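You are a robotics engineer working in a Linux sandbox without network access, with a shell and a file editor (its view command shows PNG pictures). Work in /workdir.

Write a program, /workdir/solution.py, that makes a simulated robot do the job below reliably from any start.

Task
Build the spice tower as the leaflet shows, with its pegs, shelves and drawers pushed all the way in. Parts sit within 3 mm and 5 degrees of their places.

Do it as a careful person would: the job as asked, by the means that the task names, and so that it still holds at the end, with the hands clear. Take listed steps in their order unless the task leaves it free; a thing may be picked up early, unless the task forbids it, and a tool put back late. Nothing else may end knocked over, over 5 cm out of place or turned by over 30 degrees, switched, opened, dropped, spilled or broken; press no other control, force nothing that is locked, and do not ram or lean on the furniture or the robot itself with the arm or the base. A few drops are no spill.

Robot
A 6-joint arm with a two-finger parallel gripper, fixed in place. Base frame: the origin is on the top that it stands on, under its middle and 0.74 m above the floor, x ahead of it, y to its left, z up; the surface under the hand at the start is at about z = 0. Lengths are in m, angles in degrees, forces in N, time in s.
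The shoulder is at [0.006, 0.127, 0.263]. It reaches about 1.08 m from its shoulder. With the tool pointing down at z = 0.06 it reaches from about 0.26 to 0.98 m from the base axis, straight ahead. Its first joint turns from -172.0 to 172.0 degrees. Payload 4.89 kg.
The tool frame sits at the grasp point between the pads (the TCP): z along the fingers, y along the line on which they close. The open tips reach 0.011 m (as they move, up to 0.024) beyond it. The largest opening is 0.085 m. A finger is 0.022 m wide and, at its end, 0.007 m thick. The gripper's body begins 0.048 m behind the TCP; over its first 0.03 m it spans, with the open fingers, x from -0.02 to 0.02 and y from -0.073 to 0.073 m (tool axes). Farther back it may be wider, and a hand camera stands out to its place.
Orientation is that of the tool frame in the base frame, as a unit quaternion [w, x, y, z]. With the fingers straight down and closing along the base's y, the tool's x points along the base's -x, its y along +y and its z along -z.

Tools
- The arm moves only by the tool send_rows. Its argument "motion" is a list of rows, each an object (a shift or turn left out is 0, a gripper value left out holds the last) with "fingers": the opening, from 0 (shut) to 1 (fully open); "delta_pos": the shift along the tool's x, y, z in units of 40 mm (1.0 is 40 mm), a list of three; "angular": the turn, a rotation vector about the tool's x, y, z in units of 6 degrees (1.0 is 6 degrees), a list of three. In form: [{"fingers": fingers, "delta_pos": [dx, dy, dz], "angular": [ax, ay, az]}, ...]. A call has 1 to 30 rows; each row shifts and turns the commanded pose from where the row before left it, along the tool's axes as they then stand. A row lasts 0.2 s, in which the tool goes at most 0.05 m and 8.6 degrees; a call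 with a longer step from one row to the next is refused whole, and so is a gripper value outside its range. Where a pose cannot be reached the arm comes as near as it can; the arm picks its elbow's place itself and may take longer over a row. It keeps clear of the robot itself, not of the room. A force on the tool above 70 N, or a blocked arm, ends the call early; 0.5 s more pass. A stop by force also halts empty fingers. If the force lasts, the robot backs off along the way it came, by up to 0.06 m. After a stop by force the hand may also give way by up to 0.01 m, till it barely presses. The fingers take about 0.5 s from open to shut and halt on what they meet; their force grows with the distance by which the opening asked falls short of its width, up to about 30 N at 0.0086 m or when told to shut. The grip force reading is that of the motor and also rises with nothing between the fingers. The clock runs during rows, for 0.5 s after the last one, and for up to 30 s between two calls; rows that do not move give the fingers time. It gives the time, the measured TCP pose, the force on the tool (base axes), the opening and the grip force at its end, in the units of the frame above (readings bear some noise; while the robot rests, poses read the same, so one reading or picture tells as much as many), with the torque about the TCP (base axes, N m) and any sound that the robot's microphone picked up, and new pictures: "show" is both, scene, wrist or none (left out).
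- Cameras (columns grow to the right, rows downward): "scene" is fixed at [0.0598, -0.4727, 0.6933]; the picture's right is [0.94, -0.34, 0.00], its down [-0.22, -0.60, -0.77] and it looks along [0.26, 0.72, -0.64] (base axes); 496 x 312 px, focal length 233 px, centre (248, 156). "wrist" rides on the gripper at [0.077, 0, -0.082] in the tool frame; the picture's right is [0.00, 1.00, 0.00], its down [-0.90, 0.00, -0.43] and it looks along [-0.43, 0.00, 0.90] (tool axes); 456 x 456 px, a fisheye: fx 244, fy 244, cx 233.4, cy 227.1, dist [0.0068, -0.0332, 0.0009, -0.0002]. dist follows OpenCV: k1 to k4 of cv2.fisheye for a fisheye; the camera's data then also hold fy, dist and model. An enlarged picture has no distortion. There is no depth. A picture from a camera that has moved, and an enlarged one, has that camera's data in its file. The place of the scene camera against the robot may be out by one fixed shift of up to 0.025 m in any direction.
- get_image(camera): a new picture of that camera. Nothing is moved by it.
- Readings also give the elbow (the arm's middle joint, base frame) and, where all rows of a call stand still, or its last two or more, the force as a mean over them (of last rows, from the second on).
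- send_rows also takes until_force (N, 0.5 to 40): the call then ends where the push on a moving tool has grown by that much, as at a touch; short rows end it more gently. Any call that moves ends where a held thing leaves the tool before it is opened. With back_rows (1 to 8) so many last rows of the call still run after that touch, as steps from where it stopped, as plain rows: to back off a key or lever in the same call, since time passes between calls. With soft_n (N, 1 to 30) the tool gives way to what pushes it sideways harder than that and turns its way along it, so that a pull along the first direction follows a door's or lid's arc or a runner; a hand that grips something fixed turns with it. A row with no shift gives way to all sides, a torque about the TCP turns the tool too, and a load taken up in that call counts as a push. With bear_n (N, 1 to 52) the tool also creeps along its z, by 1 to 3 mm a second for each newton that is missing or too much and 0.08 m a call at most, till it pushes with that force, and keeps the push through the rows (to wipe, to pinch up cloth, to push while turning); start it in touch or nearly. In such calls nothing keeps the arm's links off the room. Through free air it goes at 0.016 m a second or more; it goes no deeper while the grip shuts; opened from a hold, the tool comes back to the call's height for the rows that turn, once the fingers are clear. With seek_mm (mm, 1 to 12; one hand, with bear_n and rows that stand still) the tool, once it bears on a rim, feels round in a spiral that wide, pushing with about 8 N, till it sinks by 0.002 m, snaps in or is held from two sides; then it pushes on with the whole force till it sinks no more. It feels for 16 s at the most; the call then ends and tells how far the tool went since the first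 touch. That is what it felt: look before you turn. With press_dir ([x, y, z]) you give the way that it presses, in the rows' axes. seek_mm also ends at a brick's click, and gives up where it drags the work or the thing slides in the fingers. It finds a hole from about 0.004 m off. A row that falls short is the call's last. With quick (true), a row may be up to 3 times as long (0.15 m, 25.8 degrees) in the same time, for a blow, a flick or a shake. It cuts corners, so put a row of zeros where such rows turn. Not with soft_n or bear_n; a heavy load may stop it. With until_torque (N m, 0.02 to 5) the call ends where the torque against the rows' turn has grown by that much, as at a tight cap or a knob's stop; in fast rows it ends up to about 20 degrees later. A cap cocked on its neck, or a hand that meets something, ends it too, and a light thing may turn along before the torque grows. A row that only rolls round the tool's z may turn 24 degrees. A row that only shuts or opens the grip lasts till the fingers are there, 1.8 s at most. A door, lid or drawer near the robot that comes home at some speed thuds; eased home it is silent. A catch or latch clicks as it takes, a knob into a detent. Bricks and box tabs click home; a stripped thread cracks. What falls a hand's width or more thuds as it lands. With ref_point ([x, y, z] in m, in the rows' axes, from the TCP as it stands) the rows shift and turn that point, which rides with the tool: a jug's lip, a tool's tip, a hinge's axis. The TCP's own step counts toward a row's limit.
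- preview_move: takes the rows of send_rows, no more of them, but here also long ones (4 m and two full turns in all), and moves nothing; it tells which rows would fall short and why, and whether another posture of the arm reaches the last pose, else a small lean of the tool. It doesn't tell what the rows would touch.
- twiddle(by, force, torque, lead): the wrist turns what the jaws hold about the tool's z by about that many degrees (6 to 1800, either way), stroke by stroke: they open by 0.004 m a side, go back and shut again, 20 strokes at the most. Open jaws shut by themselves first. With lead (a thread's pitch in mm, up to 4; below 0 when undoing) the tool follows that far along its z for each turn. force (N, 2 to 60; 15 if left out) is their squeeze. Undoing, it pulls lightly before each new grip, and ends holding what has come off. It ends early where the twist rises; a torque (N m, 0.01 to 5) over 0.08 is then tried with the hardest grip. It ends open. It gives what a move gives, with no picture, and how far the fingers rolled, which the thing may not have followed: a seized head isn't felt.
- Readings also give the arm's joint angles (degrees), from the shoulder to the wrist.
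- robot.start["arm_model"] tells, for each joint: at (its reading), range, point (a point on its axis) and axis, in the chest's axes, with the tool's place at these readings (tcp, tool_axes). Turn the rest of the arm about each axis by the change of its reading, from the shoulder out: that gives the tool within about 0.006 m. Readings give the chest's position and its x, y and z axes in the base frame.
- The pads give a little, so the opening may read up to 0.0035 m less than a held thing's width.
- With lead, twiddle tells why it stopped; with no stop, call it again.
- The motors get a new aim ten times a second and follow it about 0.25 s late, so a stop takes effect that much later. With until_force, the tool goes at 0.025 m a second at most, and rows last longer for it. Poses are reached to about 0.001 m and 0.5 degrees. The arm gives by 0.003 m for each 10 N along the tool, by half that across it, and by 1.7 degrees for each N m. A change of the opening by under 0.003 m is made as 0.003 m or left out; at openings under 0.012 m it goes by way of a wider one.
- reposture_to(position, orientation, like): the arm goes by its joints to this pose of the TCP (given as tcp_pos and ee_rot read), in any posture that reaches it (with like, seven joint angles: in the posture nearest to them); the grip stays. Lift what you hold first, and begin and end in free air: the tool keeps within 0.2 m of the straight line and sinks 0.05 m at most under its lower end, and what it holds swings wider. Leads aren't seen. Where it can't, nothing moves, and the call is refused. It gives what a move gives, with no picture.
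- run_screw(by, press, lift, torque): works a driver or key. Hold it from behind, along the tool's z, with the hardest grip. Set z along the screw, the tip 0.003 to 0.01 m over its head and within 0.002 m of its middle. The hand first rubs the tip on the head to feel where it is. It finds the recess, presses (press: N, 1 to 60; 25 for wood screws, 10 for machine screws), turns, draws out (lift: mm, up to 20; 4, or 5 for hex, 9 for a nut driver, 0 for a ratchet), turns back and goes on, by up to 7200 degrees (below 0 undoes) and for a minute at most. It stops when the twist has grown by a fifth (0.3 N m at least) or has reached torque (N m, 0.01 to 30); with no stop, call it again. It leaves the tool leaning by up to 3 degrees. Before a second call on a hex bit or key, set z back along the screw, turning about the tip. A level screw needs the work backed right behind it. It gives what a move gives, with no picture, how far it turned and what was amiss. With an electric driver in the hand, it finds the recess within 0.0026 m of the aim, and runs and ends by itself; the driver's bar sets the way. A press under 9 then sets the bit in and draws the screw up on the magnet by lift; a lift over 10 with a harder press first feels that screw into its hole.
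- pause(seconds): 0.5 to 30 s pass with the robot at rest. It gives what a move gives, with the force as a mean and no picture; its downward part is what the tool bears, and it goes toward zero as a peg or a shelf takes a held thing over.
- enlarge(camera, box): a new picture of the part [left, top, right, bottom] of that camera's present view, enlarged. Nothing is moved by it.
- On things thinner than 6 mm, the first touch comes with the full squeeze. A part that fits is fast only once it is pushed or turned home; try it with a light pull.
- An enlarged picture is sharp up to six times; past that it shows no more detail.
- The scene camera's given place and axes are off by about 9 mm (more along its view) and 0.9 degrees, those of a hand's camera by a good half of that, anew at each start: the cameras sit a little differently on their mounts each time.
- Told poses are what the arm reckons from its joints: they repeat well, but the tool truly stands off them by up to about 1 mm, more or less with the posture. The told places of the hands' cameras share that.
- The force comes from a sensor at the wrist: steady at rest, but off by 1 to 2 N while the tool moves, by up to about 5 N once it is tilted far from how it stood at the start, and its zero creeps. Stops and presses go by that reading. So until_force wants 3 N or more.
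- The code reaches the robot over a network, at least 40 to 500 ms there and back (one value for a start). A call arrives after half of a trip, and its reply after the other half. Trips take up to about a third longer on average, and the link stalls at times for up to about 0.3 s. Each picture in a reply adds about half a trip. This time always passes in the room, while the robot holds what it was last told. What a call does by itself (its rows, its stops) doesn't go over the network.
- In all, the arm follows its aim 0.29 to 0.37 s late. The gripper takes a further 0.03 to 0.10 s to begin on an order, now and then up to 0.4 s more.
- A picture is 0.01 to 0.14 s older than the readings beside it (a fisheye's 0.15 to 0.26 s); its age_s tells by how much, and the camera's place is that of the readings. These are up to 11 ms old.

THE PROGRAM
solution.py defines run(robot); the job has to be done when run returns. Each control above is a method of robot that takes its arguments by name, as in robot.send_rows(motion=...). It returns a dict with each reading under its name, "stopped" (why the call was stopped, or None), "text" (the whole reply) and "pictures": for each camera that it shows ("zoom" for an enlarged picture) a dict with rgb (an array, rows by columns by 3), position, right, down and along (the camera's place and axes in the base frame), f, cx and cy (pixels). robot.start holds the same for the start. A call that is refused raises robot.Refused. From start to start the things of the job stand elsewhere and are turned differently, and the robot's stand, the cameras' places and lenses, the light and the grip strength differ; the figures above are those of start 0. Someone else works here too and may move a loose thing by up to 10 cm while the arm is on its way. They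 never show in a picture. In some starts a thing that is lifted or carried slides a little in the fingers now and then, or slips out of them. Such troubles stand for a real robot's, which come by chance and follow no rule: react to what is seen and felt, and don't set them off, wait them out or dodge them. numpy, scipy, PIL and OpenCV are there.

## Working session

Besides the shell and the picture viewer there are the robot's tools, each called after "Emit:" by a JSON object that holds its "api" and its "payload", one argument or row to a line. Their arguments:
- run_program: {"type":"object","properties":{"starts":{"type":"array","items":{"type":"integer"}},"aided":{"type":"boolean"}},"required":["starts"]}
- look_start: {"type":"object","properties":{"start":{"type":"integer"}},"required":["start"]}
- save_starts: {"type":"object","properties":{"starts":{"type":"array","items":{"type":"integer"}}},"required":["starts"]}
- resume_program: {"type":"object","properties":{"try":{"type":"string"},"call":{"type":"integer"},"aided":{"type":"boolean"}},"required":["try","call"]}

Start 0 reads:
time: 0.0
tcp_pos: [0.5002, 0.3311, 0.3266]
ee_rot: [0.0, 0.0, 1.0, 0.0]
contact_force: [0.0, 0.0, 0.0]
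ft_torque: [0.0, 0.0, 0.0]
grip_width: 0.0851
grasp_force: 0.0
joint angles: [22.8, 8.1, 0.0, 99.0, 107.1, 89.9, 22.8]
elbow: [0.112, 0.0299, 0.684]
chest position: [-0.0, 0.0001, 0.263]
chest axes: [[1.0, 0.0, 0.0], [0.0, 1.0, 0.0], [0.0, 0.0, 1.0]]
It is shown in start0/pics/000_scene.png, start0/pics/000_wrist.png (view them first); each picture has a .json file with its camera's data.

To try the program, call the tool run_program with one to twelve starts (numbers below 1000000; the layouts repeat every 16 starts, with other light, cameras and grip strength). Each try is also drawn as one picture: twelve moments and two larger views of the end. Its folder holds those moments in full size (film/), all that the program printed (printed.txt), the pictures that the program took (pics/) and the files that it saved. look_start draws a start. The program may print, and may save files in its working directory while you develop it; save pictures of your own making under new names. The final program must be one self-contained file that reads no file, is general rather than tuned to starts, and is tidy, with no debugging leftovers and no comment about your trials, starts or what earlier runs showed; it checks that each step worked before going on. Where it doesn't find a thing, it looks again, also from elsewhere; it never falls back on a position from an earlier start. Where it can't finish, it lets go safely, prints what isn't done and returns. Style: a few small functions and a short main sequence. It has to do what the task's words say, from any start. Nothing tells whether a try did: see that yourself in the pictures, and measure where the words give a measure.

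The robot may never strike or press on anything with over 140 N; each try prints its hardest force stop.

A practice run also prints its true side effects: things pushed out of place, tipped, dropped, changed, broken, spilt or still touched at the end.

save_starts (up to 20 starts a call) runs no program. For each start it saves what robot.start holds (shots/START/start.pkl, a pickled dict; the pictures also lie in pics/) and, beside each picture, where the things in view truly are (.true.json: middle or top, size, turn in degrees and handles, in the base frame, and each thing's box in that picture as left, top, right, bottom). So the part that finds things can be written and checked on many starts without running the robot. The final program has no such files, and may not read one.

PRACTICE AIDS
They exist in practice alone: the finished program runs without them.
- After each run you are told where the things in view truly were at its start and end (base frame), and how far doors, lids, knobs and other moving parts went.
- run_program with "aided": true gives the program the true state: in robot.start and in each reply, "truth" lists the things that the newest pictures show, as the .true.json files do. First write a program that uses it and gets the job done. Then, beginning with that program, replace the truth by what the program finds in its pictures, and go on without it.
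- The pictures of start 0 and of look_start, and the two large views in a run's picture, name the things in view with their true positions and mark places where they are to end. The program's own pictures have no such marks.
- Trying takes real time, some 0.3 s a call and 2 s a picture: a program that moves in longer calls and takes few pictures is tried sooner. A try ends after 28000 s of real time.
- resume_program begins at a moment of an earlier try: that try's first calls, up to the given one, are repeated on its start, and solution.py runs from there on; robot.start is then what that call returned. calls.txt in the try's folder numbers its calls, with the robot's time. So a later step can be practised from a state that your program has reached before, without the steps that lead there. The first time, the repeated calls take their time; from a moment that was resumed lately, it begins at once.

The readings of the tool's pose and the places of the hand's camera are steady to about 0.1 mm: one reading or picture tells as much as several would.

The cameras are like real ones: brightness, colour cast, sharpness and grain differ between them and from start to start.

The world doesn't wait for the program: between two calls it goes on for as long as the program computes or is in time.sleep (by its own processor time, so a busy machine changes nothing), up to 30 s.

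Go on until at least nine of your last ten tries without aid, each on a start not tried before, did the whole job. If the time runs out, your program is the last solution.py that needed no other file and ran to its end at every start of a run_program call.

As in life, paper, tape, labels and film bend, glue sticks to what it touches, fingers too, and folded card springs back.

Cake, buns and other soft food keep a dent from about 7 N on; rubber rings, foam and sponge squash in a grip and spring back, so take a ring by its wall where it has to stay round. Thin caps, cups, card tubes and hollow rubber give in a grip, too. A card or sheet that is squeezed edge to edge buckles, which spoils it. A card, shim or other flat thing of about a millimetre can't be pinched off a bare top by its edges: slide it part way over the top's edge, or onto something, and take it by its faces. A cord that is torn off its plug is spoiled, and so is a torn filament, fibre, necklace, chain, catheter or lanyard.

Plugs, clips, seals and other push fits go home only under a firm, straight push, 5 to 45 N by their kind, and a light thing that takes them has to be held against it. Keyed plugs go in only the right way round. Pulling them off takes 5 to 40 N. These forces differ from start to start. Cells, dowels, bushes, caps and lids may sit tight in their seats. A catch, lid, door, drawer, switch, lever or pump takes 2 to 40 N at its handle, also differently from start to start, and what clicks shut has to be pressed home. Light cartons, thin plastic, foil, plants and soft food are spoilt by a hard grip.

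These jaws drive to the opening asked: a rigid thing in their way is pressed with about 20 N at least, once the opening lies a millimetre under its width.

```bash
cd /workdir; ls -laR . | head -50; cat start0/pics/*.json; nproc; free -g; python3 -V; python3 -c "import cv2, scipy, numpy; print(cv2.__version__, scipy.__version__, numpy.__version__)"
```

```text
.:
total 16
drwxr-xr-x  4 agent agent 4096 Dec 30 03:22 .
drwxr-xr-x 22 root  root  4096 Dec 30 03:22 ..
drwxr-xr-x  2 agent agent 4096 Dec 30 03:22 pics
drwxr-xr-x  3 agent agent 4096 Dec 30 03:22 start0

./pics:
total 8
drwxr-xr-x 2 agent agent 4096 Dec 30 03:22 .
drwxr-xr-x 4 agent agent 4096 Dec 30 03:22 ..

./start0:
total 12
drwxr-xr-x 3 agent agent 4096 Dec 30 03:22 .
drwxr-xr-x 4 agent agent 4096 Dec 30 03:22 ..
drwxr-xr-x 2 agent agent 4096 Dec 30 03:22 pics

./start0/pics:
total 652
drwxr-xr-x 2 agent agent   4096 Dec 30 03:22 .
drwxr-xr-x 3 agent agent   4096 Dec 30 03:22 ..
-rw-r--r-- 1 agent agent    197 Jan  1  1970 000_scene.json
-rw-r--r-- 1 agent agent 281755 Jan  1  1970 000_scene.png
-rw-r--r-- 1 agent agent    270 Jan  1  1970 000_wrist.json
-rw-r--r-- 1 agent agent 365533 Jan  1  1970 000_wrist.png
{"position": [0.0598, -0.4727, 0.6933], "right": [0.9403, -0.3404, 0.0], "down": [-0.218, -0.6023, -0.7679], "along": [0.2614, 0.722, -0.6406], "f": 233.2, "cx": 248.0, "cy": 156.0, "age_s": 0.028}{"position": [0.4239, 0.3306, 0.407], "right": [-0.0016, 1.0, 0.0011], "down": [0.9031, 0.001, 0.4295], "along": [0.4295, 0.0016, -0.9031], "f": 244.0, "cx": 233.4, "cy": 227.1, "fy": 244.0, "dist": [0.0068, -0.0332, 0.0009, -0.0002], "model": "fisheye", "age_s": 0.229}2
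               total        used        free      shared  buff/cache   available
Mem:               3           0           3           0           0           3
Swap:              0           0           0
Python 3.13.15
4.12.0 1.16.1 2.3.5
```

View /workdir/start0/pics/000_scene.png

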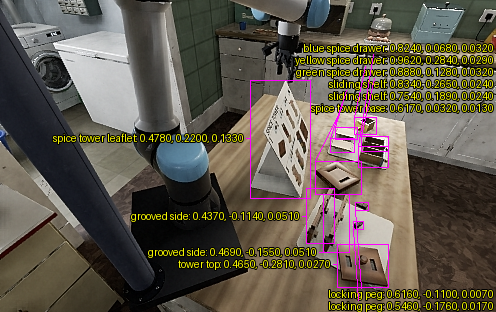

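View /workdir/start0/pics/000_wrist.png

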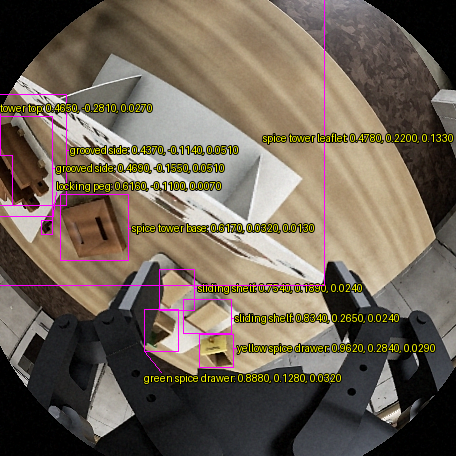

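Emit:
{"api": "save_starts", "payload": {
  "starts": [0,1,2,3,4,5,6,7,8,9,10,11,12,13,14,15]
}}

```text
shots/0: start.pkl, pics/000_scene.true.json, pics/000_wrist.true.json
shots/1: start.pkl, pics/000_scene.true.json, pics/000_wrist.true.json
shots/2: start.pkl, pics/000_scene.true.json, pics/000_wrist.true.json
shots/3: start.pkl, pics/000_scene.true.json, pics/000_wrist.true.json
shots/4: start.pkl, pics/000_scene.true.json, pics/000_wrist.true.json
shots/5: start.pkl, pics/000_scene.true.json, pics/000_wrist.true.json
shots/6: start.pkl, pics/000_scene.true.json, pics/000_wrist.true.json
shots/7: start.pkl, pics/000_scene.true.json, pics/000_wrist.true.json
shots/8: start.pkl, pics/000_scene.true.json, pics/000_wrist.true.json
shots/9: start.pkl, pics/000_scene.true.json, pics/000_wrist.true.json
shots/10: start.pkl, pics/000_scene.true.json, pics/000_wrist.true.json
shots/11: start.pkl, pics/000_scene.true.json, pics/000_wrist.true.json
shots/12: start.pkl, pics/000_scene.true.json, pics/000_wrist.true.json
shots/13: start.pkl, pics/000_scene.true.json, pics/000_wrist.true.json
shots/14: start.pkl, pics/000_scene.true.json, pics/000_wrist.true.json
shots/15: start.pkl, pics/000_scene.true.json, pics/000_wrist.true.json
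```

Emit:
{"api": "look_start", "payload": {
  "start": 1
}}

```text
time: 0.0
tcp_pos: [0.549, -0.0931, 0.3136]
ee_rot: [0.0, 0.0, 1.0, 0.0]
contact_force: [0.0, 0.0, 0.0]
ft_torque: [0.0, 0.0, 0.0]
grip_width: 0.0853
grasp_force: 0.0
joint angles: [-26.4, 1.4, 0.0, 108.3, 109.7, 90.0, -26.4]
elbow: [0.073, 0.0019, 0.6879]
chest position: [0.0001, 0.0001, 0.2631]
chest axes: [[1.0, 0.0, 0.0], [0.0, 1.0, 0.0], [0.0, 0.0, 1.0]]
pictures: runs/002_start1/pics/000_scene.png, runs/002_start1/pics/000_wrist.png
```

```bash
cd /workdir; ls -R shots/0 runs; cat shots/0/pics/000_scene.true.json; echo; python3 -c "
import pickle
s=pickle.load(open('shots/0/start.pkl','rb'))
for k,v in s.items():
    if k=='pictures':
        for c,p in v.items(): print(c,{a:(b if a!='rgb' else b.shape) for a,b in p.items()})
    else: print(k,':',v)
"
```

```text
runs:
002_start1

runs/002_start1:
pics

runs/002_start1/pics:
000_scene.json
000_scene.png
000_wrist.json
000_wrist.png

shots/0:
pics
start.pkl

shots/0/pics:
000_scene.json
000_scene.png
000_scene.true.json
000_wrist.json
000_wrist.png
000_wrist.true.json
{"time_s": 0.0, "things": [{"name": "spice tower base", "centre": [0.617, 0.032, 0.013], "size": [0.124, 0.116, 0.026], "yaw": -81.0, "tilt": 0, "foot_top_z": [0.0, 0.026], "box": [315, 161, 361, 194]}, {"name": "grooved side", "centre": [0.437, -0.114, 0.051], "size": [0.012, 0.086, 0.217], "yaw": 128.0, "tilt": 90, "foot_top_z": [0.008, 0.094], "box": [306, 188, 334, 243]}, {"name": "locking peg", "centre": [0.616, -0.11, 0.007], "size": [0.038, 0.014, 0.018], "yaw": -63.0, "tilt": 90, "foot_top_z": [0.0, 0.014], "box": [355, 202, 368, 210]}, {"name": "sliding shelf", "centre": [0.754, 0.189, 0.024], "size": [0.068, 0.092, 0.008], "yaw": 44.0, "tilt": 0, "foot_top_z": [0.02, 0.028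], "box": [330, 138, 354, 152]}, {"name": "grooved side", "centre": [0.469, -0.155, 0.051], "size": [0.012, 0.086, 0.217], "yaw": 128.0, "tilt": 90, "foot_top_z": [0.008, 0.094], "box": [323, 194, 349, 252]}, {"name": "locking peg", "centre": [0.546, -0.176, 0.017], "size": [0.038, 0.014, 0.018], "yaw": -171.0, "tilt": 0, "foot_top_z": [0.008, 0.026], "box": [353, 221, 363, 229]}, {"name": "sliding shelf", "centre": [0.834, 0.265, 0.024], "size": [0.068, 0.092, 0.008], "yaw": 44.0, "tilt": 0, "foot_top_z": [0.02, 0.028], "box": [335, 127, 357, 139]}, {"name": "tower top", "centre": [0.465, -0.281, 0.027], "size": [0.116, 0.104, 0.038], "yaw": -28.0, "tilt": 0, "foot_top_z": [0.008, 0.046], "box": [337, 244, 388, 287]}, {"name": "green spice drawer", "centre": [0.888, 0.128, 0.032], "size": [0.068, 0.108, 0.048], "yaw": 44.0, "tilt": 0, "foot_top_z": [0.008, 0.056], "box": [361, 136, 388, 151]}, {"name": "yellow spice drawer", "centre": [0.962, 0.284, 0.029], "size": [0.068, 0.108, 0.048], "yaw": -72.0, "tilt": 5, "foot_top_z": [-0.001, 0.058], "box": [354, 117, 376, 134]}, {"name": "blue spice drawer", "centre": [0.824, 0.068, 0.032], "size": [0.068, 0.108, 0.048], "yaw": 44.0, "tilt": 0, "foot_top_z": [0.008, 0.056], "box": [358, 146, 388, 167]}, {"name": "spice tower leaflet", "centre": [0.478, 0.22, 0.133], "size": [0.42, 0.193, 0.265], "yaw": 54.0, "tilt": 0, "foot_top_z": [0.0, 0.265], "box": [250, 80, 310, 198]}]}
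stopped : None
text : time: 0.0
tcp_pos: [0.5002, 0.3311, 0.3266]
ee_rot: [0.0, 0.0, 1.0, 0.0]
contact_force: [0.0, 0.0, 0.0]
ft_torque: [0.0, 0.0, 0.0]
grip_width: 0.0851
grasp_force: 0.0
joint angles: [22.8, 8.1, 0.0, 99.0, 107.1, 89.9, 22.8]
elbow: [0.112, 0.0299, 0.684]
chest position: [-0.0, 0.0001, 0.263]
chest axes: [[1.0, 0.0, 0.0], [0.0, 1.0, 0.0], [0.0, 0.0, 1.0]]
time : 0.0
tcp_pos : [0.5002, 0.3311, 0.3266]
ee_rot : [0.0, 0.0, 1.0, 0.0]
contact_force : [0.0, 0.0, 0.0]
ft_torque : [0.0, 0.0, 0.0]
grip_width : 0.0851
grasp_force : 0.0
joint angles : [22.8, 8.1, 0.0, 99.0, 107.1, 89.9, 22.8]
elbow : [0.112, 0.0299, 0.684]
chest position : [-0.0, 0.0001, 0.263]
chest axes : [[1.0, 0.0, 0.0], [0.0, 1.0, 0.0], [0.0, 0.0, 1.0]]
scene {'position': array([ 0.0598, -0.4727,  0.6933]), 'right': array([ 0.9403, -0.3404,  0.    ]), 'down': array([-0.218 , -0.6023, -0.7679]), 'along': array([ 0.2614,  0.722 , -0.6406]), 'f': 233.2, 'cx': 248.0, 'cy': 156.0, 'age_s': 0.028, 'rgb': (312, 496, 3)}
wrist {'position': array([0.4239, 0.3306, 0.407 ]), 'right': array([-0.0016,  1.    ,  0.0011]), 'down': array([0.9031, 0.001 , 0.4295]), 'along': array([ 0.4295,  0.0016, -0.9031]), 'f': 244.0, 'cx': 233.4, 'cy': 227.1, 'fy': 244.0, 'dist': array([ 0.0068, -0.0332,  0.0009, -0.0002]), 'model': 'fisheye', 'age_s': 0.229, 'rgb': (456, 456, 3)}
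arm_model : {'at': [22.84, 8.06, 0.0, 99.05, 107.11, 89.95, 22.8], 'range': [[-170.0, 170.0], [-95.0, 112.0], [0.0, 0.0], [2.0, 164.0], [-66.0, 273.0], [-170.0, 170.0], [-175.0, 175.0]], 'point': [[0.06, 0.0, 0.0], [0.0064, 0.1272, 0.0], [0.0064, 0.1272, 0.0], [0.1122, 0.0296, 0.4208], [0.4575, 0.175, 0.3055], [0.4082, 0.2921, 0.3055], [0.5003, 0.331, 0.2055]], 'axis': [[0.0, 0.0, 1.0], [-0.3882, 0.9216, 0.0], [0.0, 0.0, 0.0], [-0.3882, 0.9216, 0.0], [0.3882, -0.9216, 0.0], [-0.9216, -0.3882, 0.0], [-0.0004, 0.0009, -1.0]], 'slides': [False, False, False, False, False, False, False], 'tcp': [0.5003, 0.3311, 0.0635], 'tool_axes': [[-1.0, -0.0006, 0.0004], [-0.0006, 1.0, 0.0009], [-0.0004, 0.0009, -1.0]]}
```

View /workdir/runs/002_start1/pics/000_scene.png

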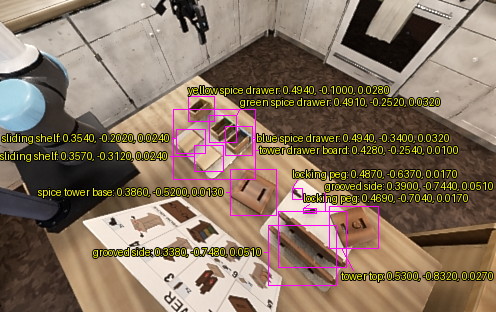

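View /workdir/runs/002_start1/pics/000_wrist.png

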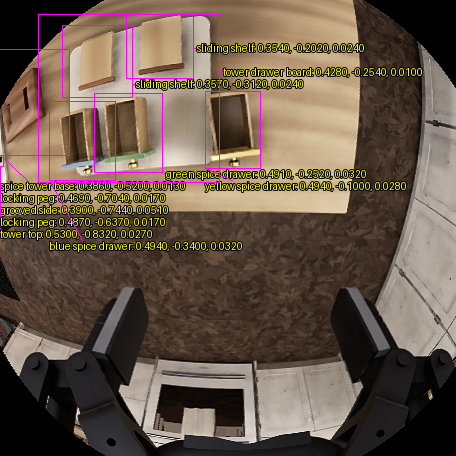

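```bash
cd /workdir; mkdir -p dev view; cat > dev/mont.py <<'E'
import pickle, numpy as np, json
from PIL import Image, ImageDraw
for cam,sz in (('scene',(496,312)),('wrist',(456,456))):
    M=Image.new('RGB',(sz[0]*4,sz[1]*4))
    for i in range(16):
        s=pickle.load(open(f'shots/{i}/start.pkl','rb'))
        im=Image.fromarray(s['pictures'][cam]['rgb']); ImageDraw.Draw(im).text((3,3),str(i),fill=(255,0,0))
        M.paste(im,((i%4)*sz[0],(i//4)*sz[1]))
    M.save(f'view/all_{cam}.png')
for i in range(16):
    s=pickle.load(open(f'shots/{i}/start.pkl','rb'))
    print('==',i,s['tcp_pos'],s['ee_rot'],s['pictures']['scene']['position'],s['pictures']['scene']['f'],s['pictures']['wrist']['f'], s['chest position'])
    seen=[]
    for cam in ('scene','wrist'):
        for t in json.load(open(f'shots/{i}/pics/000_{cam}.true.json'))['things']:
            k=(t['name'],tuple(t['centre']))
            if k in seen: continue
            seen.append(k)
    T=[]
    for cam in ('scene','wrist'):
        for t in json.load(open(f'shots/{i}/pics/000_{cam}.true.json'))['things']:
            k=(t['name'],tuple(t['centre']))
            if k in seen: seen.remove(k); T.append(t)
    for t in sorted(T,key=lambda t:t['name']): print('  ',t['name'],t['centre'],t['size'],t['yaw'],t['tilt'])
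E
python3 dev/mont.py
```

```text
== 0 [0.5002, 0.3311, 0.3266] [0.0, 0.0, 1.0, 0.0] [ 0.0598 -0.4727  0.6933] 233.2 244.0 [-0.0, 0.0001, 0.263]
   blue spice drawer [0.824, 0.068, 0.032] [0.068, 0.108, 0.048] 44.0 0
   green spice drawer [0.888, 0.128, 0.032] [0.068, 0.108, 0.048] 44.0 0
   grooved side [0.437, -0.114, 0.051] [0.012, 0.086, 0.217] 128.0 90
   grooved side [0.469, -0.155, 0.051] [0.012, 0.086, 0.217] 128.0 90
   locking peg [0.616, -0.11, 0.007] [0.038, 0.014, 0.018] -63.0 90
   locking peg [0.546, -0.176, 0.017] [0.038, 0.014, 0.018] -171.0 0
   sliding shelf [0.754, 0.189, 0.024] [0.068, 0.092, 0.008] 44.0 0
   sliding shelf [0.834, 0.265, 0.024] [0.068, 0.092, 0.008] 44.0 0
   spice tower base [0.617, 0.032, 0.013] [0.124, 0.116, 0.026] -81.0 0
   spice tower leaflet [0.478, 0.22, 0.133] [0.42, 0.193, 0.265] 54.0 0
   tower top [0.465, -0.281, 0.027] [0.116, 0.104, 0.038] -28.0 0
   yellow spice drawer [0.962, 0.284, 0.029] [0.068, 0.108, 0.048] -72.0 5
== 1 [0.549, -0.0931, 0.3136] [0.0, 0.0, 1.0, 0.0] [ 0.2327 -0.6373  0.6843] 186.5 244.0 [0.0001, 0.0001, 0.2631]
   blue spice drawer [0.494, -0.34, 0.032] [0.068, 0.108, 0.048] 92.0 0
   green spice drawer [0.491, -0.252, 0.032] [0.068, 0.108, 0.048] 92.0 0
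   grooved side [0.338, -0.748, 0.051] [0.012, 0.086, 0.217] -177.0 90
   grooved side [0.39, -0.744, 0.051] [0.012, 0.086, 0.217] -177.0 90
   locking peg [0.469, -0.704, 0.017] [0.038, 0.014, 0.018] -40.0 0
   locking peg [0.487, -0.637, 0.017] [0.038, 0.014, 0.018] 93.0 0
   sliding shelf [0.357, -0.312, 0.024] [0.068, 0.092, 0.008] 92.0 0
   sliding shelf [0.354, -0.202, 0.024] [0.068, 0.092, 0.008] 92.0 0
   spice tower base [0.386, -0.52, 0.013] [0.124, 0.116, 0.026] -76.0 0
   tower drawer board [0.428, -0.254, 0.01] [0.25, 0.245, 0.02] 92.0 0
   tower top [0.53, -0.832, 0.027] [0.116, 0.104, 0.038] -31.0 0
   yellow spice drawer [0.494, -0.1, 0.028] [0.068, 0.108, 0.048] 98.0 8
== 2 [0.5181, -0.2544, 0.314] [0.001, -0.001, 1.0, 0.0] [ 0.3987 -0.6274  0.5273] 196.4 244.0 [0.0, 0.0001, 0.263]
   blue spice drawer [0.626, -0.521, 0.032] [0.068, 0.108, 0.048] -13.0 0
   green spice drawer [0.712, -0.541, 0.032] [0.068, 0.108, 0.048] -13.0 0
   grooved side [0.21, -0.388, 0.051] [0.012, 0.086, 0.217] 90.0 90
   grooved side [0.21, -0.44, 0.051] [0.012, 0.086, 0.217] 90.0 90
   locking peg [0.355, -0.42, 0.013] [0.038, 0.014, 0.018] -166.0 14
   locking peg [0.305, -0.522, 0.017] [0.038, 0.014, 0.018] 67.0 0
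   sliding shelf [0.689, -0.396, 0.024] [0.068, 0.092, 0.008] -13.0 0
   sliding shelf [0.796, -0.421, 0.024] [0.068, 0.092, 0.008] -13.0 0
   spice tower base [0.467, -0.46, 0.013] [0.124, 0.116, 0.026] 164.0 0
   spice tower leaflet [0.507, -0.184, 0.133] [0.42, 0.193, 0.265] -6.0 0
   tower drawer board [0.726, -0.479, 0.01] [0.25, 0.245, 0.02] -13.0 0
   tower top [0.112, -0.543, 0.027] [0.116, 0.104, 0.038] 136.0 0
   yellow spice drawer [0.856, -0.585, 0.029] [0.068, 0.108, 0.048] 25.0 6
== 3 [0.4419, -0.0822, 0.3031] [0.001, -0.003, 1.0, -0.002] [ 0.0569 -0.6289  0.6869] 198.2 244.0 [-0.0001, -0.0001, 0.2628]
   blue spice drawer [0.62, -0.527, 0.032] [0.068, 0.108, 0.048] -6.0 0
   green spice drawer [0.707, -0.535, 0.032] [0.068, 0.108, 0.048] -6.0 0
   grooved side [0.21, -0.388, 0.051] [0.012, 0.086, 0.217] 90.0 90
   grooved side [0.21, -0.44, 0.051] [0.012, 0.086, 0.217] 90.0 90
   locking peg [0.351, -0.454, 0.007] [0.038, 0.014, 0.018] -86.0 90
   locking peg [0.321, -0.553, 0.017] [0.038, 0.014, 0.018] -46.0 0
   sliding shelf [0.666, -0.395, 0.024] [0.068, 0.092, 0.008] -6.0 0
   sliding shelf [0.775, -0.405, 0.024] [0.068, 0.092, 0.008] -6.0 0
   spice tower base [0.457, -0.447, 0.013] [0.124, 0.116, 0.026] 106.0 0
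   spice tower leaflet [0.465, -0.181, 0.133] [0.42, 0.193, 0.265] 5.0 0
   tower top [0.136, -0.585, 0.027] [0.116, 0.104, 0.038] 29.0 0
   yellow spice drawer [0.856, -0.589, 0.028] [0.068, 0.108, 0.048] -29.0 9
== 4 [0.0903, -0.5007, 0.3488] [0.0, 0.0, 1.0, 0.0] [ 0.3902 -0.635   0.6843] 182.5 244.0 [-0.0, 0.0001, 0.2632]
   blue spice drawer [0.633, -0.512, 0.032] [0.068, 0.108, 0.048] 3.0 0
   green spice drawer [0.721, -0.507, 0.032] [0.068, 0.108, 0.048] 3.0 0
   grooved side [0.21, -0.388, 0.051] [0.012, 0.086, 0.217] 90.0 90
   grooved side [0.21, -0.44, 0.051] [0.012, 0.086, 0.217] 90.0 90
   lid [-0.26, -0.45, 0.27] [0.032, 0.032, 0.013] -180.0 0
   locking peg [0.234, -0.515, 0.017] [0.038, 0.014, 0.018] 21.0 0
   locking peg [0.328, -0.554, 0.017] [0.038, 0.014, 0.018] -63.0 0
   sliding shelf [0.658, -0.374, 0.024] [0.068, 0.092, 0.008] 3.0 0
   sliding shelf [0.768, -0.368, 0.024] [0.068, 0.092, 0.008] 3.0 0
   spice tower base [0.461, -0.468, 0.013] [0.124, 0.116, 0.026] 130.0 0
   tower panel board [0.21, -0.48, 0.012] [0.25, 0.245, 0.024] 0.0 0
   tower top [0.146, -0.582, 0.027] [0.116, 0.104, 0.038] -87.0 0
   water bottle [-0.26, -0.45, 0.167] [0.064, 0.064, 0.213] -180.0 0
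   yellow spice drawer [0.885, -0.484, 0.028] [0.068, 0.108, 0.048] 77.0 7
== 5 [0.7427, -0.0307, 0.1553] [0.0, 0.0, 1.0, 0.0] [ 0.4012 -0.4824  0.5241] 187.3 244.0 [0.0003, -0.0, 0.263]
   blue spice drawer [0.56, -0.471, 0.032] [0.068, 0.108, 0.048] -1.0 0
   green spice drawer [0.648, -0.473, 0.032] [0.068, 0.108, 0.048] -1.0 0
   grooved side [0.143, -0.324, 0.051] [0.012, 0.086, 0.217] 96.0 90
   grooved side [0.149, -0.376, 0.051] [0.012, 0.086, 0.217] 96.0 90
   locking peg [0.213, -0.413, 0.017] [0.038, 0.014, 0.018] -101.0 0
   locking peg [0.207, -0.508, 0.017] [0.038, 0.014, 0.018] -83.0 0
   sliding shelf [0.596, -0.336, 0.024] [0.068, 0.092, 0.008] -1.0 0
   sliding shelf [0.706, -0.338, 0.024] [0.068, 0.092, 0.008] -1.0 0
   spice tower base [0.415, -0.34, 0.013] [0.124, 0.116, 0.026] -5.0 0
   spice tower leaflet [0.404, -0.126, 0.133] [0.42, 0.193, 0.265] 2.0 0
   tower drawer board [0.65, -0.41, 0.01] [0.25, 0.245, 0.02] -1.0 0
   tower top [0.111, -0.481, 0.027] [0.116, 0.104, 0.038] 6.0 0
   yellow spice drawer [0.777, -0.505, 0.031] [0.068, 0.108, 0.048] -25.0 11
== 6 [0.1197, -0.4706, 0.3262] [0.0, 0.0, 1.0, 0.0] [ 0.3989 -0.5047  0.6801] 189.8 244.0 [0.0001, 0.0002, 0.263]
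   blue spice drawer [0.622, -0.543, 0.032] [0.068, 0.108, 0.048] 0.0 0
   green spice drawer [0.71, -0.543, 0.032] [0.068, 0.108, 0.048] 0.0 0
   grooved side [0.204, -0.378, 0.051] [0.012, 0.086, 0.217] 88.0 90
   grooved side [0.203, -0.43, 0.051] [0.012, 0.086, 0.217] 88.0 90
   locking peg [0.288, -0.477, 0.017] [0.038, 0.014, 0.018] -14.0 0
   locking peg [0.326, -0.562, 0.017] [0.038, 0.014, 0.018] 159.0 0
   sliding shelf [0.655, -0.407, 0.024] [0.068, 0.092, 0.008] 0.0 0
   sliding shelf [0.765, -0.407, 0.024] [0.068, 0.092, 0.008] 0.0 0
   spice tower base [0.431, -0.446, 0.013] [0.124, 0.116, 0.026] -132.0 0
   tower panel board [0.202, -0.47, 0.012] [0.25, 0.245, 0.024] -2.0 0
   tower top [0.16, -0.565, 0.027] [0.116, 0.104, 0.038] -36.0 0
   water bottle [-0.26, -0.45, 0.167] [0.064, 0.064, 0.213] -180.0 0
   yellow spice drawer [0.879, -0.487, 0.024] [0.068, 0.108, 0.048] 179.0 0
== 7 [0.1263, -0.535, 0.2582] [0.0, 0.0, 1.0, 0.0] [ 0.4014 -0.6397  0.6812] 232.7 244.0 [-0.0, 0.0001, 0.2629]
   blue spice drawer [0.626, -0.512, 0.032] [0.068, 0.108, 0.048] -8.0 0
   green spice drawer [0.713, -0.524, 0.032] [0.068, 0.108, 0.048] -8.0 0
   grooved side [0.205, -0.374, 0.051] [0.012, 0.086, 0.217] 86.0 90
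   grooved side [0.201, -0.426, 0.051] [0.012, 0.086, 0.217] 86.0 90
   locking peg [0.249, -0.488, 0.017] [0.038, 0.014, 0.018] 16.0 0
   locking peg [0.23, -0.568, 0.017] [0.038, 0.014, 0.018] 77.0 0
   sliding shelf [0.678, -0.382, 0.024] [0.068, 0.092, 0.008] -8.0 0
   sliding shelf [0.787, -0.398, 0.024] [0.068, 0.092, 0.008] -8.0 0
   spice tower base [0.449, -0.404, 0.013] [0.124, 0.116, 0.026] 167.0 0
   tower panel board [0.199, -0.466, 0.012] [0.25, 0.245, 0.024] -4.0 0
   tower top [0.136, -0.548, 0.027] [0.116, 0.104, 0.038] 172.0 0
   yellow spice drawer [0.801, -0.589, 0.032] [0.068, 0.108, 0.048] 157.0 0
== 8 [0.6278, -0.1188, 0.3212] [0.0, 0.001, 1.0, 0.0] [ 0.3962 -0.6303  0.6855] 213.0 244.0 [-0.0002, 0.0, 0.2629]
   blue spice drawer [0.519, -0.513, 0.032] [0.068, 0.108, 0.048] 2.0 0
   green spice drawer [0.607, -0.51, 0.032] [0.068, 0.108, 0.048] 2.0 0
   grooved side [0.11, -0.388, 0.051] [0.012, 0.086, 0.217] 90.0 90
   grooved side [0.11, -0.44, 0.051] [0.012, 0.086, 0.217] 90.0 90
   locking peg [0.225, -0.534, 0.017] [0.038, 0.014, 0.018] 107.0 0
   locking peg [0.263, -0.483, 0.007] [0.038, 0.014, 0.018] -162.0 90
   sliding shelf [0.546, -0.376, 0.024] [0.068, 0.092, 0.008] 2.0 0
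   sliding shelf [0.656, -0.372, 0.024] [0.068, 0.092, 0.008] 2.0 0
   spice tower base [0.36, -0.477, 0.013] [0.124, 0.116, 0.026] -173.0 0
   spice tower leaflet [0.379, -0.171, 0.133] [0.42, 0.193, 0.265] -6.0 0
   tower top [0.06, -0.54, 0.027] [0.116, 0.104, 0.038] 0.0 0
   yellow spice drawer [0.744, -0.524, 0.03] [0.068, 0.108, 0.048] -2.0 12
== 9 [0.6268, 0.0351, 0.2545] [0.001, -0.001, 1.0, 0.0] [ 0.2436 -0.4932  0.5288] 192.5 244.0 [0.0001, 0.0001, 0.2629]
   blue spice drawer [0.521, -0.288, 0.032] [0.068, 0.108, 0.048] 92.0 0
   green spice drawer [0.518, -0.2, 0.032] [0.068, 0.108, 0.048] 92.0 0
   grooved side [0.388, -0.69, 0.051] [0.012, 0.086, 0.217] 180.0 90
   grooved side [0.44, -0.69, 0.051] [0.012, 0.086, 0.217] 180.0 90
   locking peg [0.509, -0.535, 0.007] [0.038, 0.014, 0.018] -54.0 90
   locking peg [0.515, -0.626, 0.017] [0.038, 0.014, 0.018] -128.0 0
   sliding shelf [0.384, -0.26, 0.024] [0.068, 0.092, 0.008] 92.0 0
   sliding shelf [0.38, -0.15, 0.024] [0.068, 0.092, 0.008] 92.0 0
   spice tower base [0.386, -0.461, 0.013] [0.124, 0.116, 0.026] 81.0 0
   tower drawer board [0.455, -0.203, 0.01] [0.25, 0.245, 0.02] 92.0 0
   tower top [0.54, -0.74, 0.027] [0.116, 0.104, 0.038] 90.0 0
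   yellow spice drawer [0.499, -0.017, 0.024] [0.068, 0.108, 0.048] -88.0 0
== 10 [0.1612, -0.4748, 0.3499] [0.0, 0.002, 1.0, 0.001] [ 0.2302 -0.6465  0.6813] 238.4 244.0 [0.0001, 0.0001, 0.263]
   blue spice drawer [0.493, -0.328, 0.032] [0.068, 0.108, 0.048] 90.0 0
   green spice drawer [0.493, -0.24, 0.032] [0.068, 0.108, 0.048] 90.0 0
   grooved side [0.328, -0.743, 0.051] [0.012, 0.086, 0.217] -178.0 90
   grooved side [0.38, -0.741, 0.051] [0.012, 0.086, 0.217] -178.0 90
   locking peg [0.468, -0.61, 0.016] [0.038, 0.014, 0.018] 93.0 26
   locking peg [0.503, -0.66, 0.017] [0.038, 0.014, 0.018] 92.0 0
   sliding shelf [0.357, -0.295, 0.024] [0.068, 0.092, 0.008] 90.0 0
   sliding shelf [0.357, -0.185, 0.024] [0.068, 0.092, 0.008] 90.0 0
   spice tower base [0.439, -0.489, 0.013] [0.124, 0.116, 0.026] -24.0 0
   spice tower leaflet [0.134, -0.515, 0.133] [0.42, 0.193, 0.265] 104.0 0
   tower top [0.479, -0.773, 0.027] [0.116, 0.104, 0.038] 6.0 0
   yellow spice drawer [0.545, -0.07, 0.028] [0.068, 0.108, 0.048] 31.0 8
== 11 [0.4894, -0.4061, 0.2713] [0.0, 0.0, 1.0, -0.001] [ 0.0626 -0.6396  0.6835] 210.6 244.0 [0.0001, -0.0, 0.2629]
   blue spice drawer [0.53, -0.435, 0.032] [0.068, 0.108, 0.048] -10.0 0
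   green spice drawer [0.617, -0.451, 0.032] [0.068, 0.108, 0.048] -10.0 0
   grooved side [0.104, -0.327, 0.051] [0.012, 0.086, 0.217] 89.0 90
   grooved side [0.103, -0.379, 0.051] [0.012, 0.086, 0.217] 89.0 90
   locking peg [0.214, -0.46, 0.017] [0.038, 0.014, 0.018] -62.0 0
   locking peg [0.144, -0.454, 0.017] [0.038, 0.014, 0.018] -31.0 0
   sliding shelf [0.587, -0.307, 0.024] [0.068, 0.092, 0.008] -10.0 0
   sliding shelf [0.696, -0.327, 0.024] [0.068, 0.092, 0.008] -10.0 0
   spice tower base [0.375, -0.437, 0.013] [0.124, 0.116, 0.026] -158.0 0
   spice tower leaflet [0.383, -0.125, 0.133] [0.42, 0.193, 0.265] 2.0 0
   tower drawer board [0.628, -0.389, 0.01] [0.25, 0.245, 0.02] -10.0 0
   tower top [0.028, -0.49, 0.027] [0.116, 0.104, 0.038] 32.0 0
   yellow spice drawer [0.753, -0.482, 0.03] [0.068, 0.108, 0.048] 96.0 8
== 12 [0.6074, 0.2623, 0.353] [0.0, 0.0, 1.0, 0.0] [ 0.2217 -0.6341  0.5234] 166.2 244.0 [0.0, -0.0001, 0.2629]
   blue spice drawer [0.514, -0.45, 0.032] [0.068, 0.108, 0.048] -7.0 0
   green spice drawer [0.601, -0.46, 0.032] [0.068, 0.108, 0.048] -7.0 0
   grooved side [0.101, -0.335, 0.051] [0.012, 0.086, 0.217] 92.0 90
   grooved side [0.103, -0.387, 0.051] [0.012, 0.086, 0.217] 92.0 90
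   locking peg [0.209, -0.446, 0.017] [0.038, 0.014, 0.018] 87.0 0
   locking peg [0.126, -0.511, 0.017] [0.038, 0.014, 0.018] 116.0 0
   sliding shelf [0.562, -0.319, 0.024] [0.068, 0.092, 0.008] -7.0 0
   sliding shelf [0.672, -0.331, 0.024] [0.068, 0.092, 0.008] -7.0 0
   spice tower base [0.352, -0.356, 0.013] [0.124, 0.116, 0.026] 44.0 0
   tower top [0.032, -0.496, 0.027] [0.116, 0.104, 0.038] -101.0 0
   yellow spice drawer [0.765, -0.446, 0.028] [0.068, 0.108, 0.048] -31.0 8
== 13 [0.5642, -0.2268, 0.269] [0.0, -0.001, 1.0, 0.0] [ 0.4016 -0.6289  0.5263] 203.9 244.0 [0.0001, -0.0, 0.2632]
   blue spice drawer [0.611, -0.463, 0.032] [0.068, 0.108, 0.048] -3.0 0
   green spice drawer [0.699, -0.468, 0.032] [0.068, 0.108, 0.048] -3.0 0
   grooved side [0.21, -0.338, 0.051] [0.012, 0.086, 0.217] 90.0 90
   grooved side [0.21, -0.39, 0.051] [0.012, 0.086, 0.217] 90.0 90
   locking peg [0.263, -0.469, 0.017] [0.038, 0.014, 0.018] -59.0 0
   locking peg [0.333, -0.502, 0.017] [0.038, 0.014, 0.018] 111.0 0
   sliding shelf [0.652, -0.329, 0.024] [0.068, 0.092, 0.008] -3.0 0
   sliding shelf [0.762, -0.335, 0.024] [0.068, 0.092, 0.008] -3.0 0
   spice tower base [0.452, -0.362, 0.013] [0.124, 0.116, 0.026] -118.0 0
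   spice tower leaflet [0.499, -0.134, 0.133] [0.42, 0.193, 0.265] 0.0 0
   tower drawer board [0.703, -0.405, 0.01] [0.25, 0.245, 0.02] -3.0 0
   tower top [0.13, -0.533, 0.027] [0.116, 0.104, 0.038] -148.0 0
   yellow spice drawer [0.852, -0.343, 0.029] [0.068, 0.108, 0.048] 180.0 9
== 14 [0.5113, -0.0097, 0.31] [0.0, -0.001, 1.0, 0.0] [ 0.2317 -0.6352  0.6848] 183.2 244.0 [0.0, -0.0001, 0.2631]
   blue spice drawer [0.586, -0.509, 0.032] [0.068, 0.108, 0.048] -6.0 0
   green spice drawer [0.673, -0.518, 0.032] [0.068, 0.108, 0.048] -6.0 0
   grooved side [0.16, -0.388, 0.051] [0.012, 0.086, 0.217] 90.0 90
   grooved side [0.16, -0.44, 0.051] [0.012, 0.086, 0.217] 90.0 90
   locking peg [0.296, -0.57, 0.009] [0.038, 0.014, 0.018] 80.0 0
   locking peg [0.237, -0.565, 0.017] [0.038, 0.014, 0.018] 0.0 0
   sliding shelf [0.633, -0.377, 0.024] [0.068, 0.092, 0.008] -6.0 0
   sliding shelf [0.742, -0.389, 0.024] [0.068, 0.092, 0.008] -6.0 0
   spice tower base [0.421, -0.412, 0.013] [0.124, 0.116, 0.026] 63.0 0
   spice tower leaflet [0.424, -0.182, 0.133] [0.42, 0.193, 0.265] -6.0 0
   tower top [0.064, -0.55, 0.027] [0.116, 0.104, 0.038] 85.0 0
   yellow spice drawer [0.785, -0.536, 0.032] [0.068, 0.108, 0.048] -97.0 0
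== 15 [0.1872, -0.4362, 0.2793] [0.0, 0.001, 1.0, 0.0] [ 0.4012 -0.6469  0.6799] 213.5 244.0 [-0.0001, 0.0003, 0.2628]
   blue spice drawer [0.628, -0.517, 0.032] [0.068, 0.108, 0.048] 10.0 0
   green spice drawer [0.714, -0.501, 0.032] [0.068, 0.108, 0.048] 10.0 0
   grooved side [0.215, -0.385, 0.051] [0.012, 0.086, 0.217] 89.0 90
   grooved side [0.214, -0.437, 0.051] [0.012, 0.086, 0.217] 89.0 90
   locking peg [0.289, -0.48, 0.017] [0.038, 0.014, 0.018] 162.0 0
   locking peg [0.322, -0.568, 0.017] [0.038, 0.014, 0.018] 84.0 0
   sliding shelf [0.636, -0.377, 0.024] [0.068, 0.092, 0.008] 10.0 0
   sliding shelf [0.745, -0.358, 0.024] [0.068, 0.092, 0.008] 10.0 0
   spice tower base [0.461, -0.367, 0.013] [0.124, 0.116, 0.026] -73.0 0
   spice tower leaflet [0.46, -0.18, 0.133] [0.42, 0.193, 0.265] 0.0 0
   tower panel board [0.214, -0.477, 0.012] [0.25, 0.245, 0.024] -1.0 0
   tower top [0.176, -0.551, 0.027] [0.116, 0.104, 0.038] 178.0 0
   yellow spice drawer [0.825, -0.494, 0.032] [0.068, 0.108, 0.048] 111.0 0
```

View /workdir/view/all_scene.png

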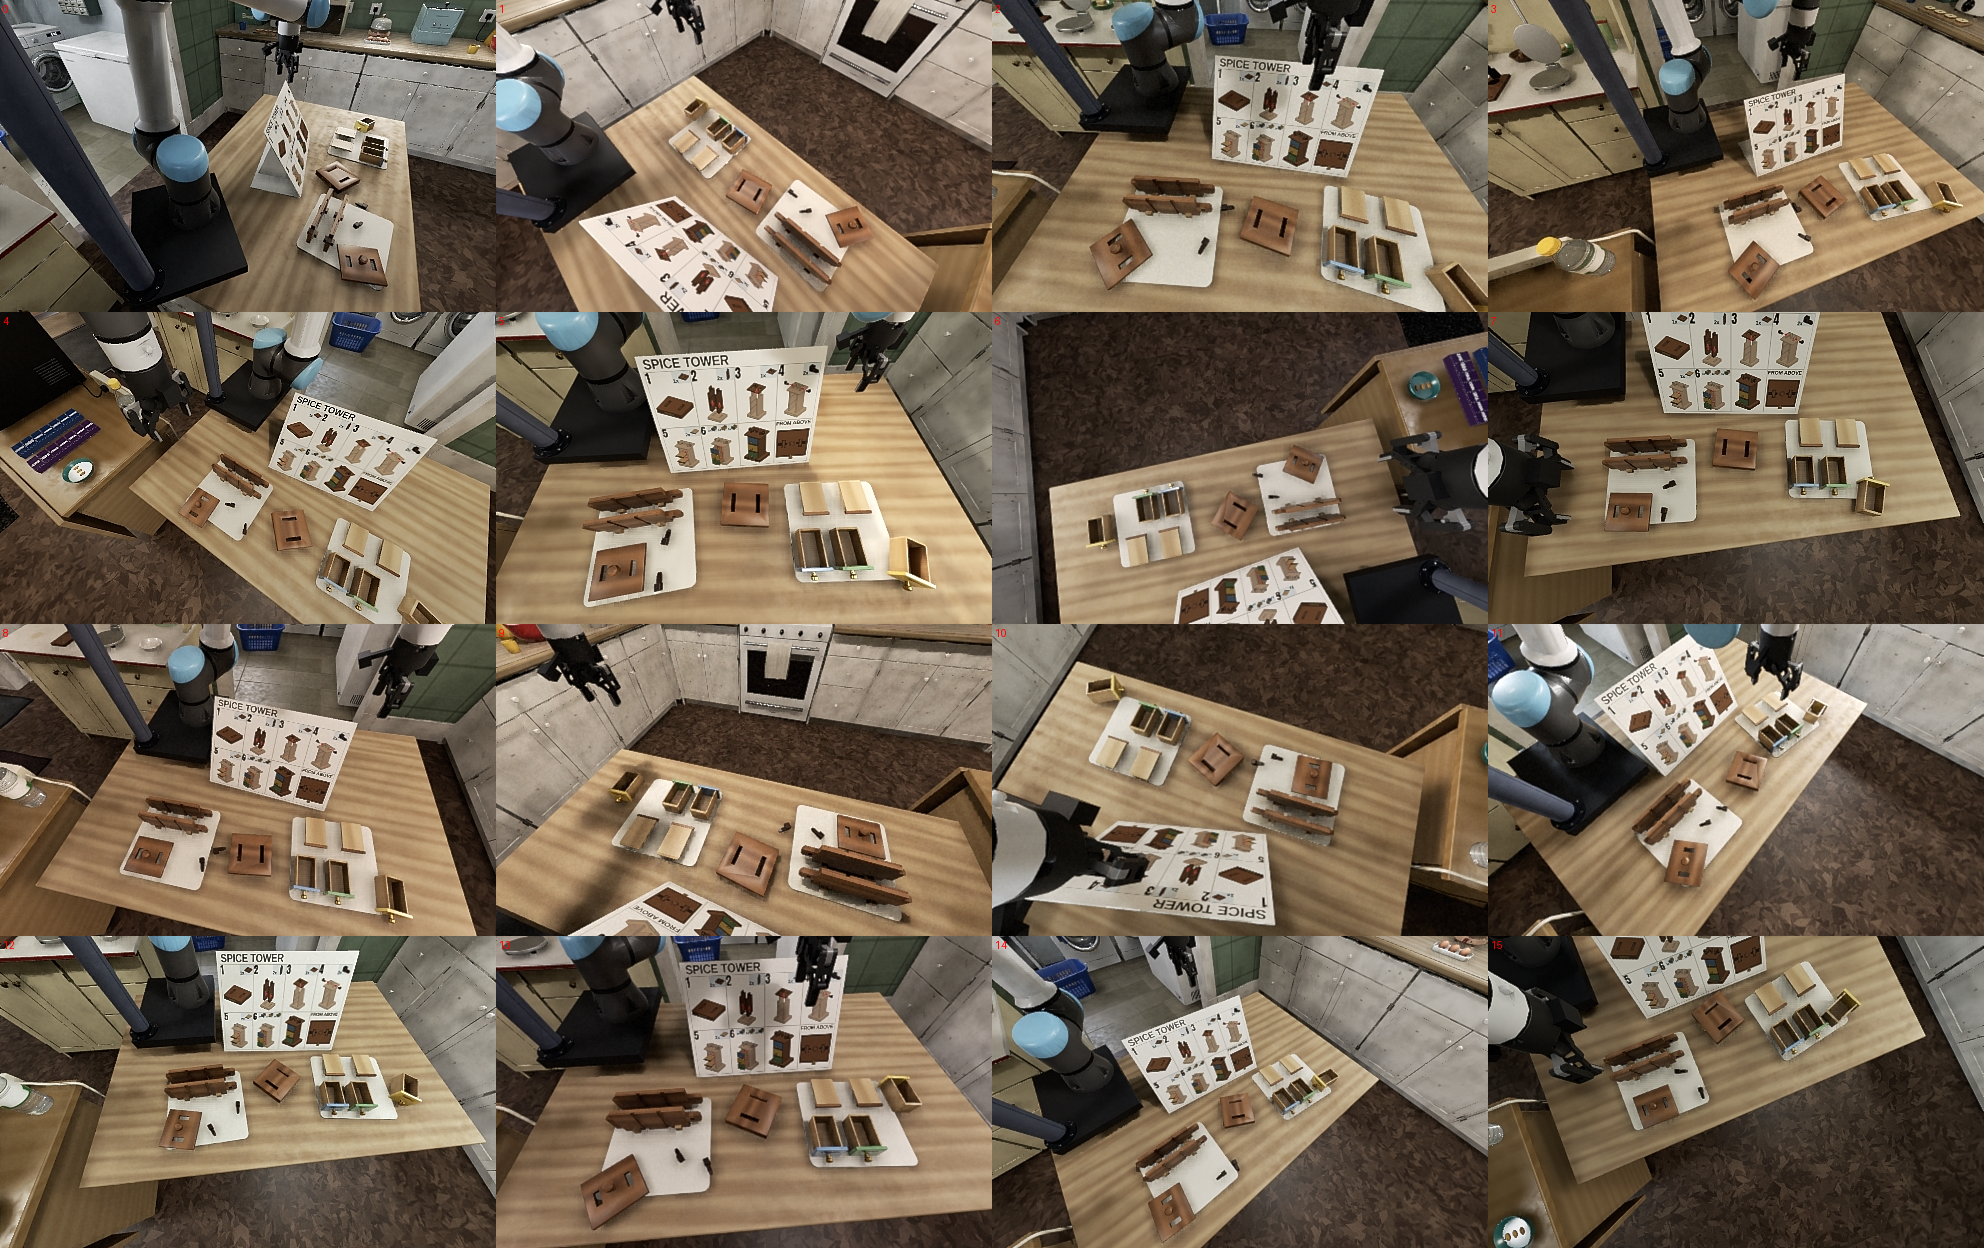

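```bash
cd /workdir; cat shots/5/pics/000_scene.true.json | python3 -c "
import json,sys
for t in json.load(sys.stdin)['things']: print(t)"
cat > solution.py <<'E'
from PIL import Image
def run(robot):
    print(robot.start['truth'])
    boxes={'leaf':[138,30,334,165],'l1':[140,52,240,112],'l2':[230,45,330,110],'l3':[155,105,245,165],'l4':[235,103,325,163],
     'sides':[80,165,200,235],'top':[85,225,185,290],'base':[215,160,285,220],'shelf':[285,160,385,215],'draw':[285,205,445,285]}
    for k,b in boxes.items():
        r=robot.enlarge(camera='scene',box=b)
        p=r['pictures']['zoom']
        print(k,p['rgb'].shape,{a:b for a,b in p.items() if a!='rgb'}, r['time'])
        Image.fromarray(p['rgb']).save(f'z_{k}.png')
    print(r['text'])
E
```

```text
{'name': 'spice tower base', 'centre': [0.415, -0.34, 0.013], 'size': [0.124, 0.116, 0.026], 'yaw': -5.0, 'tilt': 0, 'foot_top_z': [0.0, 0.026], 'box': [224, 170, 273, 216]}
{'name': 'grooved side', 'centre': [0.143, -0.324, 0.051], 'size': [0.012, 0.086, 0.217], 'yaw': 96.0, 'tilt': 90, 'foot_top_z': [0.008, 0.094], 'box': [91, 175, 187, 200]}
{'name': 'locking peg', 'centre': [0.213, -0.413, 0.017], 'size': [0.038, 0.014, 0.018], 'yaw': -101.0, 'tilt': 0, 'foot_top_z': [0.008, 0.026], 'box': [164, 217, 175, 234]}
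{'name': 'sliding shelf', 'centre': [0.596, -0.336, 0.024], 'size': [0.068, 0.092, 0.008], 'yaw': -1.0, 'tilt': 0, 'foot_top_z': [0.02, 0.028], 'box': [303, 170, 334, 204]}
{'name': 'grooved side', 'centre': [0.149, -0.376, 0.051], 'size': [0.012, 0.086, 0.217], 'yaw': 96.0, 'tilt': 90, 'foot_top_z': [0.008, 0.094], 'box': [86, 197, 188, 220]}
{'name': 'locking peg', 'centre': [0.207, -0.508, 0.017], 'size': [0.038, 0.014, 0.018], 'yaw': -83.0, 'tilt': 0, 'foot_top_z': [0.008, 0.026], 'box': [158, 260, 167, 280]}
{'name': 'sliding shelf', 'centre': [0.706, -0.338, 0.024], 'size': [0.068, 0.092, 0.008], 'yaw': -1.0, 'tilt': 0, 'foot_top_z': [0.02, 0.028], 'box': [342, 168, 376, 202]}
{'name': 'tower top', 'centre': [0.111, -0.481, 0.027], 'size': [0.116, 0.104, 0.038], 'yaw': 6.0, 'tilt': 0, 'foot_top_z': [0.008, 0.046], 'box': [92, 230, 151, 290]}
{'name': 'green spice drawer', 'centre': [0.648, -0.473, 0.032], 'size': [0.068, 0.108, 0.048], 'yaw': -1.0, 'tilt': 0, 'foot_top_z': [0.008, 0.056], 'box': [333, 215, 378, 267]}
{'name': 'yellow spice drawer', 'centre': [0.777, -0.505, 0.031], 'size': [0.068, 0.108, 0.048], 'yaw': -25.0, 'tilt': 11, 'foot_top_z': [-0.002, 0.064], 'box': [391, 224, 440, 279]}
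{'name': 'blue spice drawer', 'centre': [0.56, -0.471, 0.032], 'size': [0.068, 0.108, 0.048], 'yaw': -1.0, 'tilt': 0, 'foot_top_z': [0.008, 0.056], 'box': [299, 216, 338, 269]}
{'name': 'spice tower leaflet', 'centre': [0.404, -0.126, 0.133], 'size': [0.42, 0.193, 0.265], 'yaw': 2.0, 'tilt': 0, 'foot_top_z': [0.0, 0.265], 'box': [139, 34, 332, 161]}
{'name': 'tower drawer board', 'centre': [0.65, -0.41, 0.01], 'size': [0.25, 0.245, 0.02], 'yaw': -1.0, 'tilt': 0, 'foot_top_z': [0.0, 0.02], 'box': [288, 170, 402, 271]}
```

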